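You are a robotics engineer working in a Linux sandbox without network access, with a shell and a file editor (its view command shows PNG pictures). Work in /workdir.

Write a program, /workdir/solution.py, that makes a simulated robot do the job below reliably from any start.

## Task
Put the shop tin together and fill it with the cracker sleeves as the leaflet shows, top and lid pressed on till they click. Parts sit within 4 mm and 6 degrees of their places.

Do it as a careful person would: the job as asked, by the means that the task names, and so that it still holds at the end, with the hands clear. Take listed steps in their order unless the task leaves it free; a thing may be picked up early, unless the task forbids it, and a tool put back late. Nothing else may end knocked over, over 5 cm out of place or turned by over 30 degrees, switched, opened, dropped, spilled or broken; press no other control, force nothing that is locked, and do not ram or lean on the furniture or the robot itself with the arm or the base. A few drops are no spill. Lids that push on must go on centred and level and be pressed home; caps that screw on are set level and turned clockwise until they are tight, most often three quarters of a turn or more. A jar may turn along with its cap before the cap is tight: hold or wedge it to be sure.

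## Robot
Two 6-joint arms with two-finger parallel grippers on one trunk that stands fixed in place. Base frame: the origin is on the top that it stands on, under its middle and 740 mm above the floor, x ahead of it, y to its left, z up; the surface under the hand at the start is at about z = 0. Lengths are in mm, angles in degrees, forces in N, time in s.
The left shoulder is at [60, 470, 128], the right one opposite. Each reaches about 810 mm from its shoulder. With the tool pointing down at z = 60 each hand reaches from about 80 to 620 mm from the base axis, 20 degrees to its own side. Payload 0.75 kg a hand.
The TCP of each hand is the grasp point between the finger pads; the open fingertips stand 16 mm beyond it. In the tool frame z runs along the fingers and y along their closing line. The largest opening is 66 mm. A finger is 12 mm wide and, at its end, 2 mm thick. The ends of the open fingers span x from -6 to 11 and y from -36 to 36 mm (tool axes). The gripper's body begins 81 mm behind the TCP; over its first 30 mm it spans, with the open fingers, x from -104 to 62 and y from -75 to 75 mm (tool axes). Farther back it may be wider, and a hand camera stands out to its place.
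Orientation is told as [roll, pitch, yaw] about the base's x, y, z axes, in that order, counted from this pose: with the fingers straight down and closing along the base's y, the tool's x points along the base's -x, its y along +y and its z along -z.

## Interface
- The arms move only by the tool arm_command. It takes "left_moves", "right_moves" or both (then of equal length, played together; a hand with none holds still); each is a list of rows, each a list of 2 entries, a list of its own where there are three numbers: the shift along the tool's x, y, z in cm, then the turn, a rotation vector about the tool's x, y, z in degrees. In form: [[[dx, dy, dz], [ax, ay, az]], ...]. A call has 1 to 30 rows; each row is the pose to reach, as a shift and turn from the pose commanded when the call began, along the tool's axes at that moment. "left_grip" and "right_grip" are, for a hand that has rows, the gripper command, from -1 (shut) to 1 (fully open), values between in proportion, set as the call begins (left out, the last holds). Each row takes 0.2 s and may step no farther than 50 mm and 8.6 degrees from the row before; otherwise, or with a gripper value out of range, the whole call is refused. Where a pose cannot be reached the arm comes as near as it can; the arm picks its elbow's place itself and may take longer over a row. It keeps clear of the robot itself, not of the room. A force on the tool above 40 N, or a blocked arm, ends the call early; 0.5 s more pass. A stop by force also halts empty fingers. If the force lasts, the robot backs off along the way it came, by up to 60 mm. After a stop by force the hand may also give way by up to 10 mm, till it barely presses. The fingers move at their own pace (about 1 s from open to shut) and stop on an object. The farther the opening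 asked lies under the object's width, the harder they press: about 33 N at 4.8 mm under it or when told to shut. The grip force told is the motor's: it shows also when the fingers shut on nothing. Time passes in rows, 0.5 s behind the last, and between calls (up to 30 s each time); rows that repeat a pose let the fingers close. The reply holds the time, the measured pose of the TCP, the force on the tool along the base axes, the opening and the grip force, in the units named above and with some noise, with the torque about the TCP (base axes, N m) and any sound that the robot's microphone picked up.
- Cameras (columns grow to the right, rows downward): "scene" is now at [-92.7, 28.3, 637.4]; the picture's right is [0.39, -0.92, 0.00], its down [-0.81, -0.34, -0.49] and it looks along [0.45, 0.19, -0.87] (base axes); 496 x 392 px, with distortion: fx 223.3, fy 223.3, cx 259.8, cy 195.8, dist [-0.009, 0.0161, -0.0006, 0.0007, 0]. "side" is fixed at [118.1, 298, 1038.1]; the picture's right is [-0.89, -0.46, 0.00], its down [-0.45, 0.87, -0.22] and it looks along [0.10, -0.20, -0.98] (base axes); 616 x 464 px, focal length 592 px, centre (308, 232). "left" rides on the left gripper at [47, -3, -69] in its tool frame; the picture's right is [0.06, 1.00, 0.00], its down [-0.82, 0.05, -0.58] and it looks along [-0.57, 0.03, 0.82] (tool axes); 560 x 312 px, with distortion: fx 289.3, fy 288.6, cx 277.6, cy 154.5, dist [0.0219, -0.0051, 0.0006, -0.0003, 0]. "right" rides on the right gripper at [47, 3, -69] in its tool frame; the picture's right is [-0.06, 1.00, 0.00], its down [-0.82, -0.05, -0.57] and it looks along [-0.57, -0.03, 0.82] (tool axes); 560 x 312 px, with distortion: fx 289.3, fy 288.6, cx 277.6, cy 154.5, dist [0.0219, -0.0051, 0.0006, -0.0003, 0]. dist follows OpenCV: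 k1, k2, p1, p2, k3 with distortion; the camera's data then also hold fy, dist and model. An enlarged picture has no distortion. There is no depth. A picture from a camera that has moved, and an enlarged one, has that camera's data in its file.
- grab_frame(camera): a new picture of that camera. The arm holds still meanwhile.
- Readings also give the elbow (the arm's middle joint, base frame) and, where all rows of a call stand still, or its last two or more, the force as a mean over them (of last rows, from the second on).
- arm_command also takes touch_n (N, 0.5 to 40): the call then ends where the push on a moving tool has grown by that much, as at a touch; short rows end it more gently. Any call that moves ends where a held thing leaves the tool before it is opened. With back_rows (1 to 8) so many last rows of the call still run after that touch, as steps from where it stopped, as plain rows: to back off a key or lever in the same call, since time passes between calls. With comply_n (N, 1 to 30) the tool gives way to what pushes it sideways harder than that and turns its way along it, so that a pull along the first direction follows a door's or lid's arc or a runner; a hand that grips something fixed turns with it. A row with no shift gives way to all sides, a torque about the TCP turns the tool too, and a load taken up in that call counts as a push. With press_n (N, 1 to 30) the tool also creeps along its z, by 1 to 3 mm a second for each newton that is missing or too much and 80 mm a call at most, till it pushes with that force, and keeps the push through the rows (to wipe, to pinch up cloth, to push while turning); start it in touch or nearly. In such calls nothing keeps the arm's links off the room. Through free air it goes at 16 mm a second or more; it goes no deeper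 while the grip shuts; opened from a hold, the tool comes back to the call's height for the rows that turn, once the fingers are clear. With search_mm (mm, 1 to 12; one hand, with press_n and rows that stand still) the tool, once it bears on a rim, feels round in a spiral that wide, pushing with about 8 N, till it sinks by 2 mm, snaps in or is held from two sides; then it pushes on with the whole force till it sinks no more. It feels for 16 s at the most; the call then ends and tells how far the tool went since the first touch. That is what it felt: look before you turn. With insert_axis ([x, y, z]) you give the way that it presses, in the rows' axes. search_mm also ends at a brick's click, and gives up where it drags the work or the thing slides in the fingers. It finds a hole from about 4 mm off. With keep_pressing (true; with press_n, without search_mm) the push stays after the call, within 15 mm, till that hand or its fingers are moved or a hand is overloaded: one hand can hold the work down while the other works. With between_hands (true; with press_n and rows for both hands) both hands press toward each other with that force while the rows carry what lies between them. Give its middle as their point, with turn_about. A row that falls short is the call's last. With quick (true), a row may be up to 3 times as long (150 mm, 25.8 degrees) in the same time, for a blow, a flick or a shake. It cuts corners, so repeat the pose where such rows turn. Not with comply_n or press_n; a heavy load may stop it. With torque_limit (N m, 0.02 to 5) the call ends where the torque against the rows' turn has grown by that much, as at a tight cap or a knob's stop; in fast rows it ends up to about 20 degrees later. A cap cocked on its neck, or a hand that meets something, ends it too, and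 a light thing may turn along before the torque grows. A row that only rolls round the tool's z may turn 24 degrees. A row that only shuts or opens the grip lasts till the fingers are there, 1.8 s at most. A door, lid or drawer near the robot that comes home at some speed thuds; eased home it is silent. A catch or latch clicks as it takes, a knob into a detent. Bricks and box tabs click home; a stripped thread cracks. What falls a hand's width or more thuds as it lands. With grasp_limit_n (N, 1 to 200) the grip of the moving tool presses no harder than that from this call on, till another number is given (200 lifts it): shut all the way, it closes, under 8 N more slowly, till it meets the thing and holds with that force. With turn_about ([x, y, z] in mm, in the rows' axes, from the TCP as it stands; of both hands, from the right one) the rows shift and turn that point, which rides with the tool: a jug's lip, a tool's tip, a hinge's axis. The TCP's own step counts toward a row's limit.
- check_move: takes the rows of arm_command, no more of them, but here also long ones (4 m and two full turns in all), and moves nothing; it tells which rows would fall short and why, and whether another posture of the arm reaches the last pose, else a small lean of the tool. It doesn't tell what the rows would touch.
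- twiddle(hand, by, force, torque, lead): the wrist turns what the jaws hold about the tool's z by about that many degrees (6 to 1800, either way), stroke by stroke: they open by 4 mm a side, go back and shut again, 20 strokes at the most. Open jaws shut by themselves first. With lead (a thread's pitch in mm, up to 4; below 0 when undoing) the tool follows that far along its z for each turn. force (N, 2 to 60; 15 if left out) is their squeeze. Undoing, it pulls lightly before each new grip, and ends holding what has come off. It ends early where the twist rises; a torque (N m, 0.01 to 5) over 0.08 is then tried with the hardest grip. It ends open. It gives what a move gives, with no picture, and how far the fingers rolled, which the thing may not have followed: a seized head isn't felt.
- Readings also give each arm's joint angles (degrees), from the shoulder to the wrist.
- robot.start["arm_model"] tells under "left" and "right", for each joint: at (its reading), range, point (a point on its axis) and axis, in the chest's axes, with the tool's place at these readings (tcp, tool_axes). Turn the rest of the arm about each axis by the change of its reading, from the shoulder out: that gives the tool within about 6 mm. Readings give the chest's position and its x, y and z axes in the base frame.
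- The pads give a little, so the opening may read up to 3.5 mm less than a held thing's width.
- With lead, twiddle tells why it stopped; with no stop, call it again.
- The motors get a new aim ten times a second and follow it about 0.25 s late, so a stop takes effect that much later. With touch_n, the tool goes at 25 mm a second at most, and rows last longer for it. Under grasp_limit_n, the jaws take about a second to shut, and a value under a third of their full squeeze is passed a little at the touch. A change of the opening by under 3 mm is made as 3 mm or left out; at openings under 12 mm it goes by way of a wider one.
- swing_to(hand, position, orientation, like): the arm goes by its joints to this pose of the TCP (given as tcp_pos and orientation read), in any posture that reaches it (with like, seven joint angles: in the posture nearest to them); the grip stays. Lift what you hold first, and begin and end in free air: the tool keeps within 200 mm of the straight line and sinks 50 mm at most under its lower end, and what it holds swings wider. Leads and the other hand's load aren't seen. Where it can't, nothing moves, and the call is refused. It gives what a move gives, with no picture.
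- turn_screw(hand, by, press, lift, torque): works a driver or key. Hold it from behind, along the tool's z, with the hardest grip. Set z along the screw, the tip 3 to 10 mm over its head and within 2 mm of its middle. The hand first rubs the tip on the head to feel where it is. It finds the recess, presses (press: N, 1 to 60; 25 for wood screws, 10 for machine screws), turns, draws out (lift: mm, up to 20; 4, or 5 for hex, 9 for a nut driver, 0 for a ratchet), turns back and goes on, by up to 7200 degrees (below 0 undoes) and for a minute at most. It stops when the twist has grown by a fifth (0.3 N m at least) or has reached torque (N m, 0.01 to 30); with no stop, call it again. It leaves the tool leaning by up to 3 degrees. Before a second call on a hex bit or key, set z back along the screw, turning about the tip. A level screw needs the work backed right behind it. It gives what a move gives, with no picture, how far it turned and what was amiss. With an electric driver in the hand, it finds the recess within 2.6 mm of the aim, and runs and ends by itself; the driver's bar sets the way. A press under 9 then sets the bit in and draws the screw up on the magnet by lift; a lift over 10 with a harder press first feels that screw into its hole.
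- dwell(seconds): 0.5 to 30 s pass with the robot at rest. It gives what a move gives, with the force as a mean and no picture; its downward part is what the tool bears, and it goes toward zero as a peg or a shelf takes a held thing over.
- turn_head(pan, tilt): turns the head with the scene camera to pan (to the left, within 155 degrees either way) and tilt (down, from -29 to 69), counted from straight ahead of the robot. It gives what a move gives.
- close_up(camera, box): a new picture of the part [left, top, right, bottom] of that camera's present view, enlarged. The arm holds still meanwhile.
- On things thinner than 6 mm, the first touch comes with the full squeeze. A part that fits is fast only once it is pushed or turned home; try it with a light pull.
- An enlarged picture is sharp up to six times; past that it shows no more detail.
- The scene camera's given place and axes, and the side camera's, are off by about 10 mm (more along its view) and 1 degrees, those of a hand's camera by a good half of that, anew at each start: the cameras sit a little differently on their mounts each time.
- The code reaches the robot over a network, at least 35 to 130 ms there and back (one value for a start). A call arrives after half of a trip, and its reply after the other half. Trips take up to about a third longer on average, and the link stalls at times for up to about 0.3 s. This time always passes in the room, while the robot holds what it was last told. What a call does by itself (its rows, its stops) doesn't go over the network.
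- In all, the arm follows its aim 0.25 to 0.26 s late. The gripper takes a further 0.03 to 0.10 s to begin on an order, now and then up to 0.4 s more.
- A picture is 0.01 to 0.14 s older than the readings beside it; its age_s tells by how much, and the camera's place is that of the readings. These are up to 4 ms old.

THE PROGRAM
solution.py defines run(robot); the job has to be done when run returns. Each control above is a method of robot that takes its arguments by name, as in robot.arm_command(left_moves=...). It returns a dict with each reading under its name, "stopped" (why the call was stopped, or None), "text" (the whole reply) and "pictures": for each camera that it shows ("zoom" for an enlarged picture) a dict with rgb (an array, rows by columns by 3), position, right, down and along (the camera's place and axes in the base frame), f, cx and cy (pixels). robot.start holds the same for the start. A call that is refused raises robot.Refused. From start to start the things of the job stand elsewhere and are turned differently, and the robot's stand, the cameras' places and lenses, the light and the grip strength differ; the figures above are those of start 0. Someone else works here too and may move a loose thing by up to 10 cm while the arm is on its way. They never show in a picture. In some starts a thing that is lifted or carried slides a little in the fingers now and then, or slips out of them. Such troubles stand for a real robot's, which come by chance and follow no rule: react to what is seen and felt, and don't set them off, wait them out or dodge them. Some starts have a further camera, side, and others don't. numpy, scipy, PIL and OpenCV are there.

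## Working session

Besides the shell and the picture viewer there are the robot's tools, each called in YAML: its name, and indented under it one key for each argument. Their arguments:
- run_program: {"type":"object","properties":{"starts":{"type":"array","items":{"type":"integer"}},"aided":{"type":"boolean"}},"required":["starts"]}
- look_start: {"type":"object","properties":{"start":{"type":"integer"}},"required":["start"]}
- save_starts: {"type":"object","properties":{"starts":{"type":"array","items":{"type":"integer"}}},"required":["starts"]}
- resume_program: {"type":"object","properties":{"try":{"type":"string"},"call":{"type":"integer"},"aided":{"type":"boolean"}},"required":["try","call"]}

Start 0 reads:
clock: 0.0
left_tcp_pos: [306.0, 178.9, 246.1]
left_orientation: [0.6, 0.5, -0.1]
left_force: [0.2, -0.7, 0.6]
left_torque: [-0.02, -0.02, -0.04]
left_opening: 66.0
left_grip_force: 0.1
left_joint angles: [49.8, 4.8, 0.0, 80.6, 0.0, 95.4, 49.7]
left_elbow: [115.0, 405.0, 422.0]
right_tcp_pos: [343.9, -84.8, 245.4]
right_orientation: [-0.6, 0.4, 0.0]
right_force: [0.3, 0.4, 0.2]
right_torque: [-0.08, 0.0, 0.01]
right_opening: 66.0
right_grip_force: 0.1
right_joint angles: [53.6, 27.6, 0.0, 47.1, 0.0, 106.0, 53.5]
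right_elbow: [174.0, -316.0, 366.0]
chest position: [0.1, 0.2, 128.0]
chest axes: [[1.0, -0.0002, 0.0], [0.0002, 1.0, 0.0], [0.0, 0.0, 1.0]]
head pan, tilt: [22.8, 60.8]
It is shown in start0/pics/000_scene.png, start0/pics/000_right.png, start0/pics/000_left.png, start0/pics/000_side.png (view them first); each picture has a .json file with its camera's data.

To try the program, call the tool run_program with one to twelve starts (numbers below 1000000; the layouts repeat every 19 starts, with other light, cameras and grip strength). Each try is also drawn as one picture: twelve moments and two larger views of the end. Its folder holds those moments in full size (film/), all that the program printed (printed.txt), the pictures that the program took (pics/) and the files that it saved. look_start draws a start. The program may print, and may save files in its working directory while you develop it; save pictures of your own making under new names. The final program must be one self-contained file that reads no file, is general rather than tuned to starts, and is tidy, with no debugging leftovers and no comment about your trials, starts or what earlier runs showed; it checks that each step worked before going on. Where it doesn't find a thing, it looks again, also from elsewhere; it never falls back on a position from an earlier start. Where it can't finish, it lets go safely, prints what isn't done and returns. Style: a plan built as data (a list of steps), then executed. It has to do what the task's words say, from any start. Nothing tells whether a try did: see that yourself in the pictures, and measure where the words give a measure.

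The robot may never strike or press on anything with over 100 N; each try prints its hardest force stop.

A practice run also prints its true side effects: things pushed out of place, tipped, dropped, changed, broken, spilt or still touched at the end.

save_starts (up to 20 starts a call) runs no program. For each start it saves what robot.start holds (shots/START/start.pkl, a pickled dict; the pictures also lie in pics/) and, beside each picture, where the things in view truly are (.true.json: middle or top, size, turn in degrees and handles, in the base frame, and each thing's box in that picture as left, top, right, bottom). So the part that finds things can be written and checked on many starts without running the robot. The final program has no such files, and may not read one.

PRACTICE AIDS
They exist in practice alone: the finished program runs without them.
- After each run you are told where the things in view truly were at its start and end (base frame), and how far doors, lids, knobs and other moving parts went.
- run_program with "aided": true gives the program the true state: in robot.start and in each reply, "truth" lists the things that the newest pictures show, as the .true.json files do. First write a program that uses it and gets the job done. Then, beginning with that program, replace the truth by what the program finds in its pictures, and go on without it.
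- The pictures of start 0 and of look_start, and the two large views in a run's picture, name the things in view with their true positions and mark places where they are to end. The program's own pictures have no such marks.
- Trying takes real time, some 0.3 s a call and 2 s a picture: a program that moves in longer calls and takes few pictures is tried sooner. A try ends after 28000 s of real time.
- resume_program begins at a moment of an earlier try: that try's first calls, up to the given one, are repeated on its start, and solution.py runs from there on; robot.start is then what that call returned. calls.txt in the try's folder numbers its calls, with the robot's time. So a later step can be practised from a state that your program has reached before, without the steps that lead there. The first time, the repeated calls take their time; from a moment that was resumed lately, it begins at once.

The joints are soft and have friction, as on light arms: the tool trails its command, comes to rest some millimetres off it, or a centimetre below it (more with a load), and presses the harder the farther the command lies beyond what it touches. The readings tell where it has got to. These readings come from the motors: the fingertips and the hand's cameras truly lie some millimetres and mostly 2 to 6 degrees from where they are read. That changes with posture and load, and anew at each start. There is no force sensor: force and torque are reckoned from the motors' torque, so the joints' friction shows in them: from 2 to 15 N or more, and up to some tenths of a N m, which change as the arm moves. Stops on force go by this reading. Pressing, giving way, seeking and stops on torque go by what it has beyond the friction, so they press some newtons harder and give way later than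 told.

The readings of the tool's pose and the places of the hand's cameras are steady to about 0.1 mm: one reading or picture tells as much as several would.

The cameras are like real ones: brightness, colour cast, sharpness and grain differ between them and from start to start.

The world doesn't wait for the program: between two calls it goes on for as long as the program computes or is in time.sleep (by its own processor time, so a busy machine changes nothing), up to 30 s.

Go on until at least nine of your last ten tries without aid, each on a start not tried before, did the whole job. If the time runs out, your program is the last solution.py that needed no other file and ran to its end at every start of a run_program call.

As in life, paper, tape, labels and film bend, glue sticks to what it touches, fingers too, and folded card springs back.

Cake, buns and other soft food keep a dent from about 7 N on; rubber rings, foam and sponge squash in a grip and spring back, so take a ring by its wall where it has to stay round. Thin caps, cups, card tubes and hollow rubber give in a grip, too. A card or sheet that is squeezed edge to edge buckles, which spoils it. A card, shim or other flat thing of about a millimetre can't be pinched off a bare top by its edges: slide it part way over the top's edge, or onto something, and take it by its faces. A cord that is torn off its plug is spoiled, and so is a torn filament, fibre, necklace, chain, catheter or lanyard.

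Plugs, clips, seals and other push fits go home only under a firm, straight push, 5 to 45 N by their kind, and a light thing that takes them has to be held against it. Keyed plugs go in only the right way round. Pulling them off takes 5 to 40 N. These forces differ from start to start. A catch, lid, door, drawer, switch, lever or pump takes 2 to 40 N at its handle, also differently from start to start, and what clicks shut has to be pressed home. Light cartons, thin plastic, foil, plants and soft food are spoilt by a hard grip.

```bash
cd /workdir; ls -laR . | head -50; for f in start0/pics/*.json; do echo $f; cat $f; echo; done; nproc; free -g; python3 -V
```

```text
.:
total 16
drwxr-xr-x  4 agent agent 4096 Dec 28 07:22 .
drwxr-xr-x 22 root  root  4096 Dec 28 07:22 ..
drwxr-xr-x  2 agent agent 4096 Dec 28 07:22 pics
drwxr-xr-x  3 agent agent 4096 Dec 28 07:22 start0

./pics:
total 8
drwxr-xr-x 2 agent agent 4096 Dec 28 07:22 .
drwxr-xr-x 4 agent agent 4096 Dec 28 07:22 ..

./start0:
total 12
drwxr-xr-x 3 agent agent 4096 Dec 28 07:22 .
drwxr-xr-x 4 agent agent 4096 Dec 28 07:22 ..
drwxr-xr-x 2 agent agent 4096 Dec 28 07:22 pics

./start0/pics:
total 1228
drwxr-xr-x 2 agent agent   4096 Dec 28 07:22 .
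drwxr-xr-x 3 agent agent   4096 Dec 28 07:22 ..
-rw-r--r-- 1 agent agent    272 Jan  1  1970 000_left.json
-rw-r--r-- 1 agent agent 248877 Jan  1  1970 000_left.png
-rw-r--r-- 1 agent agent    275 Jan  1  1970 000_right.json
-rw-r--r-- 1 agent agent 226800 Jan  1  1970 000_right.png
-rw-r--r-- 1 agent agent    271 Jan  1  1970 000_scene.json
-rw-r--r-- 1 agent agent 304603 Jan  1  1970 000_scene.png
-rw-r--r-- 1 agent agent    196 Jan  1  1970 000_side.json
-rw-r--r-- 1 agent agent 443994 Jan  1  1970 000_side.png
start0/pics/000_left.json
{"position": [258.4, 176.1, 316.3], "right": [-0.0573, 0.9983, 0.0112], "down": [0.821, 0.0407, 0.5694], "along": [0.568, 0.0418, -0.8219], "f": 289.3, "cx": 277.6, "cy": 154.5, "fy": 288.6, "dist": [0.0219, -0.0051, 0.0006, -0.0003, 0], "model": "radial", "age_s": 0.049}
start0/pics/000_right.json
{"position": [297.6, -81.3, 313.5], "right": [0.0606, 0.9981, -0.011], "down": [0.8206, -0.0435, 0.5698], "along": [0.5682, -0.0435, -0.8218], "f": 289.3, "cx": 277.6, "cy": 154.5, "fy": 288.6, "dist": [0.0219, -0.0051, 0.0006, -0.0003, 0], "model": "radial", "age_s": 0.041}
start0/pics/000_scene.json
{"position": [-92.7, 28.3, 637.4], "right": [0.3871, -0.922, 0.0], "down": [-0.8052, -0.3381, -0.4872], "along": [0.4492, 0.1886, -0.8733], "f": 223.3, "cx": 259.8, "cy": 195.8, "fy": 223.3, "dist": [-0.009, 0.0161, -0.0006, 0.0007, 0], "model": "radial", "age_s": 0.048}
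start0/pics/000_side.json
{"position": [118.1, 298.0, 1038.1], "right": [-0.8889, -0.458, 0.0], "down": [-0.4468, 0.8671, -0.2201], "along": [0.1008, -0.1956, -0.9755], "f": 591.9, "cx": 308.0, "cy": 232.0, "age_s": 0.042}
2
               total        used        free      shared  buff/cache   available
Mem:               3           0           3           0           0           3
Swap:              0           0           0
Python 3.13.15
```

View /workdir/start0/pics/000_scene.png

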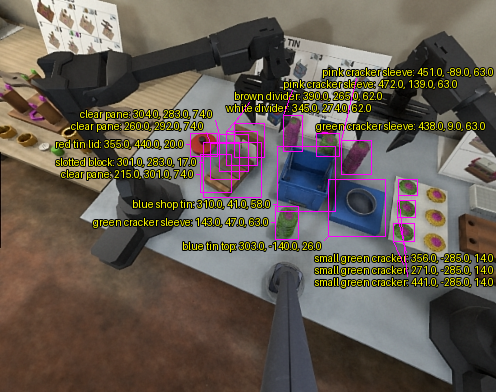

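View /workdir/start0/pics/000_side.png

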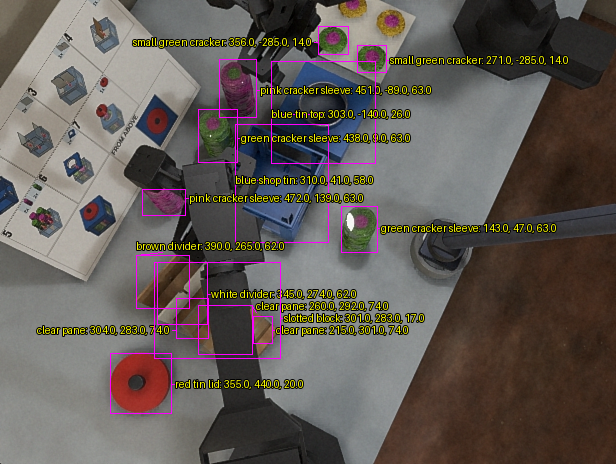

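View /workdir/start0/pics/000_left.png

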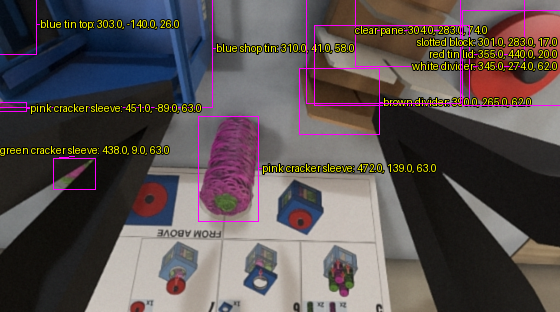

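View /workdir/start0/pics/000_right.png

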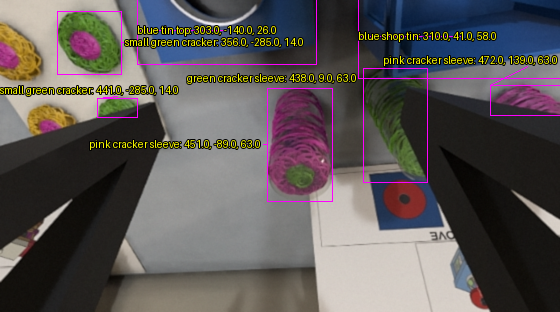

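save_starts:
  starts: [0,1,2,3,4,5,6,7,8,9,10,11,12,13,14,15,16,17,18]

```text
shots/0: start.pkl, pics/000_scene.true.json, pics/000_right.true.json, pics/000_left.true.json, pics/000_side.true.json
shots/1: start.pkl, pics/000_scene.true.json, pics/000_right.true.json, pics/000_left.true.json, pics/000_side.true.json
shots/2: start.pkl, pics/000_scene.true.json, pics/000_right.true.json, pics/000_left.true.json, pics/000_side.true.json
shots/3: start.pkl, pics/000_scene.true.json, pics/000_right.true.json, pics/000_left.true.json, pics/000_side.true.json
shots/4: start.pkl, pics/000_scene.true.json, pics/000_right.true.json, pics/000_left.true.json, pics/000_side.true.json
shots/5: start.pkl, pics/000_scene.true.json, pics/000_right.true.json, pics/000_left.true.json, pics/000_side.true.json
shots/6: start.pkl, pics/000_scene.true.json, pics/000_right.true.json, pics/000_left.true.json, pics/000_side.true.json
shots/7: start.pkl, pics/000_scene.true.json, pics/000_right.true.json, pics/000_left.true.json, pics/000_side.true.json
shots/8: start.pkl, pics/000_scene.true.json, pics/000_right.true.json, pics/000_left.true.json, pics/000_side.true.json
shots/9: start.pkl, pics/000_scene.true.json, pics/000_right.true.json, pics/000_left.true.json, pics/000_side.true.json
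shots/10: start.pkl, pics/000_scene.true.json, pics/000_right.true.json, pics/000_left.true.json, pics/000_side.true.json
shots/11: start.pkl, pics/000_scene.true.json, pics/000_right.true.json, pics/000_left.true.json, pics/000_side.true.json
shots/12: start.pkl, pics/000_scene.true.json, pics/000_right.true.json, pics/000_left.true.json, pics/000_side.true.json
shots/13: start.pkl, pics/000_scene.true.json, pics/000_right.true.json, pics/000_left.true.json, pics/000_side.true.json
shots/14: start.pkl, pics/000_scene.true.json, pics/000_right.true.json, pics/000_left.true.json, pics/000_side.true.json
shots/15: start.pkl, pics/000_scene.true.json, pics/000_right.true.json, pics/000_left.true.json, pics/000_side.true.json
shots/16: start.pkl, pics/000_scene.true.json, pics/000_right.true.json, pics/000_left.true.json, pics/000_side.true.json
shots/17: start.pkl, pics/000_scene.true.json, pics/000_right.true.json, pics/000_left.true.json, pics/000_side.true.json
shots/18: start.pkl, pics/000_scene.true.json, pics/000_right.true.json, pics/000_left.true.json, pics/000_side.true.json
```

```bash
cd /workdir; ls shots/0 shots/0/pics; python3 -c "
import json,pickle
d=json.load(open('shots/0/pics/000_scene.true.json'))
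print(type(d))
for t in (d if isinstance(d,list) else d.items()): print(t)
s=pickle.load(open('shots/0/start.pkl','rb'))
for k,v in s.items():
    if k=='pictures':
        for c,p in v.items(): print(c,{a:(b.shape if a=='rgb' else b) for a,b in p.items()})
    else: print(k,':',v)
"; pip list 2>/dev/null
```

```text
shots/0:
pics
start.pkl

shots/0/pics:
000_left.json
000_left.png
000_left.true.json
000_right.json
000_right.png
000_right.true.json
000_scene.json
000_scene.png
000_scene.true.json
000_side.json
000_side.png
000_side.true.json
<class 'dict'>
('time_s', 0.0)
('things', [{'name': 'blue shop tin', 'centre': [310.0, 41.0, 58.0], 'size': [142.0, 142.0, 115.0], 'yaw': -87.0, 'tilt': 0, 'foot_top_z': [0.0, 115.0], 'box': [277, 146, 335, 211]}, {'name': 'clear pane', 'centre': [215.0, 301.0, 74.0], 'size': [104.0, 3.0, 124.0], 'yaw': -102.0, 'tilt': 2, 'foot_top_z': [12.0, 136.0], 'box': [200, 154, 231, 192]}, {'name': 'clear pane', 'centre': [260.0, 292.0, 74.0], 'size': [104.0, 3.0, 124.0], 'yaw': -102.0, 'tilt': 2, 'foot_top_z': [12.0, 136.0], 'box': [210, 143, 239, 179]}, {'name': 'clear pane', 'centre': [304.0, 283.0, 74.0], 'size': [104.0, 3.0, 124.0], 'yaw': -102.0, 'tilt': 2, 'foot_top_z': [12.0, 136.0], 'box': [219, 134, 248, 171]}, {'name': 'white divider', 'centre': [345.0, 274.0, 62.0], 'size': [118.0, 3.0, 100.0], 'yaw': -102.0, 'tilt': 0, 'foot_top_z': [12.0, 112.0], 'box': [226, 131, 257, 165]}, {'name': 'brown divider', 'centre': [390.0, 265.0, 62.0], 'size': [118.0, 3.0, 100.0], 'yaw': -102.0, 'tilt': 0, 'foot_top_z': [12.0, 112.0], 'box': [234, 123, 264, 157]}, {'name': 'green cracker sleeve', 'centre': [143.0, 47.0, 63.0], 'size': [50.0, 50.0, 126.0], 'yaw': -95.0, 'tilt': 0, 'foot_top_z': [0.0, 126.0], 'box': [275, 206, 298, 239]}, {'name': 'green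 cracker sleeve', 'centre': [438.0, 9.0, 63.0], 'size': [50.0, 50.0, 126.0], 'yaw': 122.0, 'tilt': 0, 'foot_top_z': [0.0, 126.0], 'box': [316, 133, 339, 156]}, {'name': 'pink cracker sleeve', 'centre': [472.0, 139.0, 63.0], 'size': [50.0, 50.0, 126.0], 'yaw': -81.0, 'tilt': 0, 'foot_top_z': [0.0, 126.0], 'box': [283, 115, 302, 151]}, {'name': 'pink cracker sleeve', 'centre': [451.0, -89.0, 63.0], 'size': [50.0, 50.0, 126.0], 'yaw': -82.0, 'tilt': 0, 'foot_top_z': [0.0, 126.0], 'box': [341, 140, 371, 174]}, {'name': 'blue tin top', 'centre': [303.0, -140.0, 26.0], 'size': [144.0, 144.0, 51.0], 'yaw': 1.0, 'tilt': 0, 'foot_top_z': [0.0, 51.0], 'box': [328, 179, 385, 236]}, {'name': 'red tin lid', 'centre': [355.0, 440.0, 20.0], 'size': [99.0, 99.0, 40.0], 'yaw': -2.0, 'tilt': 0, 'foot_top_z': [0.0, 40.0], 'box': [190, 133, 217, 156]}, {'name': 'slotted block', 'centre': [301.0, 283.0, 17.0], 'size': [100.0, 216.0, 34.0], 'yaw': -102.0, 'tilt': 0, 'foot_top_z': [0.0, 34.0], 'box': [203, 142, 261, 197]}, {'name': 'small green cracker', 'centre': [356.0, -285.0, 14.0], 'size': [55.0, 55.0, 12.0], 'yaw': -20.0, 'tilt': 0, 'foot_top_z': [8.0, 20.0], 'box': [397, 200, 415, 217]}, {'name': 'small green cracker', 'centre': [271.0, -285.0, 14.0], 'size': [55.0, 55.0, 12.0], 'yaw': -90.0, 'tilt': 0, 'foot_top_z': [8.0, 20.0], 'box': [393, 223, 414, 241]}, {'name': 'small green cracker', 'centre': [441.0, -285.0, 14.0], 'size': [55.0, 55.0, 12.0], 'yaw': 50.0, 'tilt': 0, 'foot_top_z': [8.0, 20.0], 'box': [398, 179, 417, 195]}])
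stopped : None
text : clock: 0.0
left_tcp_pos: [306.0, 178.9, 246.1]
left_orientation: [0.6, 0.5, -0.1]
left_force: [0.2, -0.7, 0.6]
left_torque: [-0.02, -0.02, -0.04]
left_opening: 66.0
left_grip_force: 0.1
left_joint angles: [49.8, 4.8, 0.0, 80.6, 0.0, 95.4, 49.7]
left_elbow: [115.0, 405.0, 422.0]
right_tcp_pos: [343.9, -84.8, 245.4]
right_orientation: [-0.6, 0.4, 0.0]
right_force: [0.3, 0.4, 0.2]
right_torque: [-0.08, 0.0, 0.01]
right_opening: 66.0
right_grip_force: 0.1
right_joint angles: [53.6, 27.6, 0.0, 47.1, 0.0, 106.0, 53.5]
right_elbow: [174.0, -316.0, 366.0]
chest position: [0.1, 0.2, 128.0]
chest axes: [[1.0, -0.0002, 0.0], [0.0002, 1.0, 0.0], [0.0, 0.0, 1.0]]
head pan, tilt: [22.8, 60.8]
clock : 0.0
left_tcp_pos : [306.0, 178.9, 246.1]
left_orientation : [0.6, 0.5, -0.1]
left_force : [0.2, -0.7, 0.6]
left_torque : [-0.02, -0.02, -0.04]
left_opening : 66.0
left_grip_force : 0.1
left_joint angles : [49.8, 4.8, 0.0, 80.6, 0.0, 95.4, 49.7]
left_elbow : [115.0, 405.0, 422.0]
right_tcp_pos : [343.9, -84.8, 245.4]
right_orientation : [-0.6, 0.4, 0.0]
right_force : [0.3, 0.4, 0.2]
right_torque : [-0.08, 0.0, 0.01]
right_opening : 66.0
right_grip_force : 0.1
right_joint angles : [53.6, 27.6, 0.0, 47.1, 0.0, 106.0, 53.5]
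right_elbow : [174.0, -316.0, 366.0]
chest position : [0.1, 0.2, 128.0]
chest axes : [[1.0, -0.0002, 0.0], [0.0002, 1.0, 0.0], [0.0, 0.0, 1.0]]
head pan, tilt : [22.8, 60.8]
scene {'position': array([-92.7,  28.3, 637.4]), 'right': array([ 0.3871, -0.922 ,  0.    ]), 'down': array([-0.8052, -0.3381, -0.4872]), 'along': array([ 0.4492,  0.1886, -0.8733]), 'f': 223.3, 'cx': 259.8, 'cy': 195.8, 'fy': 223.3, 'dist': array([-0.009 ,  0.0161, -0.0006,  0.0007,  0.    ]), 'model': 'radial', 'age_s': 0.048, 'rgb': (392, 496, 3)}
right {'position': array([297.6, -81.3, 313.5]), 'right': array([ 0.0606,  0.9981, -0.011 ]), 'down': array([ 0.8206, -0.0435,  0.5698]), 'along': array([ 0.5682, -0.0435, -0.8218]), 'f': 289.3, 'cx': 277.6, 'cy': 154.5, 'fy': 288.6, 'dist': array([ 0.0219, -0.0051,  0.0006, -0.0003,  0.    ]), 'model': 'radial', 'age_s': 0.041, 'rgb': (312, 560, 3)}
left {'position': array([258.4, 176.1, 316.3]), 'right': array([-0.0573,  0.9983,  0.0112]), 'down': array([0.821 , 0.0407, 0.5694]), 'along': array([ 0.568 ,  0.0418, -0.8219]), 'f': 289.3, 'cx': 277.6, 'cy': 154.5, 'fy': 288.6, 'dist': array([ 0.0219, -0.0051,  0.0006, -0.0003,  0.    ]), 'model': 'radial', 'age_s': 0.049, 'rgb': (312, 560, 3)}
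side {'position': array([ 118.1,  298. , 1038.1]), 'right': array([-0.8889, -0.458 ,  0.    ]), 'down': array([-0.4468,  0.8671, -0.2201]), 'along': array([ 0.1008, -0.1956, -0.9755]), 'f': 591.9, 'cx': 308.0, 'cy': 232.0, 'age_s': 0.042, 'rgb': (464, 616, 3)}
arm_model : {'left': {'at': [49.81, 4.84, 0.0, 80.59, 0.01, 95.37, 49.72], 'range': [[-175.0, 175.0], [-104.0, 70.0], [0.0, 0.0], [2.0, 178.0], [-175.0, 175.0], [-105.0, 126.0], [-175.0, 175.0]], 'point': [[60.0, 470.0, -48.0], [60.0, 470.0, 0.0], [60.0, 470.0, 0.0], [114.6, 405.3, 293.9], [243.3, 253.0, 309.9], [307.6, 176.9, 317.8], [306.6, 178.0, 213.1]], 'axis': [[0.0, 0.0, -1.0], [0.7639, 0.6453, 0.0], [0.0, 0.0, 0.0], [0.7639, 0.6453, 0.0], [-0.6433, 0.7615, -0.0797], [0.7639, 0.6453, -0.0002], [0.0092, -0.0105, 0.9999]], 'slides': [False, False, False, False, False, False, False], 'tcp': [305.8, 179.0, 118.1], 'tool_axes': [[-1.0, 0.0008, 0.0084], [0.0009, 0.9999, 0.0105], [-0.0084, 0.0105, -0.9999]]}, 'right': {'at': [53.6, 27.61, 0.0, 47.15, 0.03, 106.01, 53.52], 'range': [[-175.0, 175.0], [-104.0, 70.0], [0.0, 0.0], [2.0, 178.0], [-175.0, 175.0], [-105.0, 126.0], [-175.0, 175.0]], 'point': [[60.0, -470.0, -48.0], [60.0, -470.0, 0.0], [60.0, -470.0, 0.0], [173.8, -315.6, 238.3], [288.3, -160.3, 290.9], [345.6, -82.6, 317.1], [344.7, -83.7, 212.4]], 'axis': [[0.0, 0.0, 1.0], [-0.8049, 0.5934, 0.0], [0.0, 0.0, 0.0], [-0.8049, 0.5934, 0.0], [0.5725, 0.7766, 0.2629], [-0.805, 0.5933, 0.0004], [-0.0083, -0.0106, -0.9999]], 'slides': [False, False, False, False, False, False, False], 'tcp': [344.0, -84.7, 117.4], 'tool_axes': [[-1.0, -0.0006, 0.0075], [-0.0007, 0.9999, -0.0106], [-0.0075, -0.0106, -0.9999]]}}
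```

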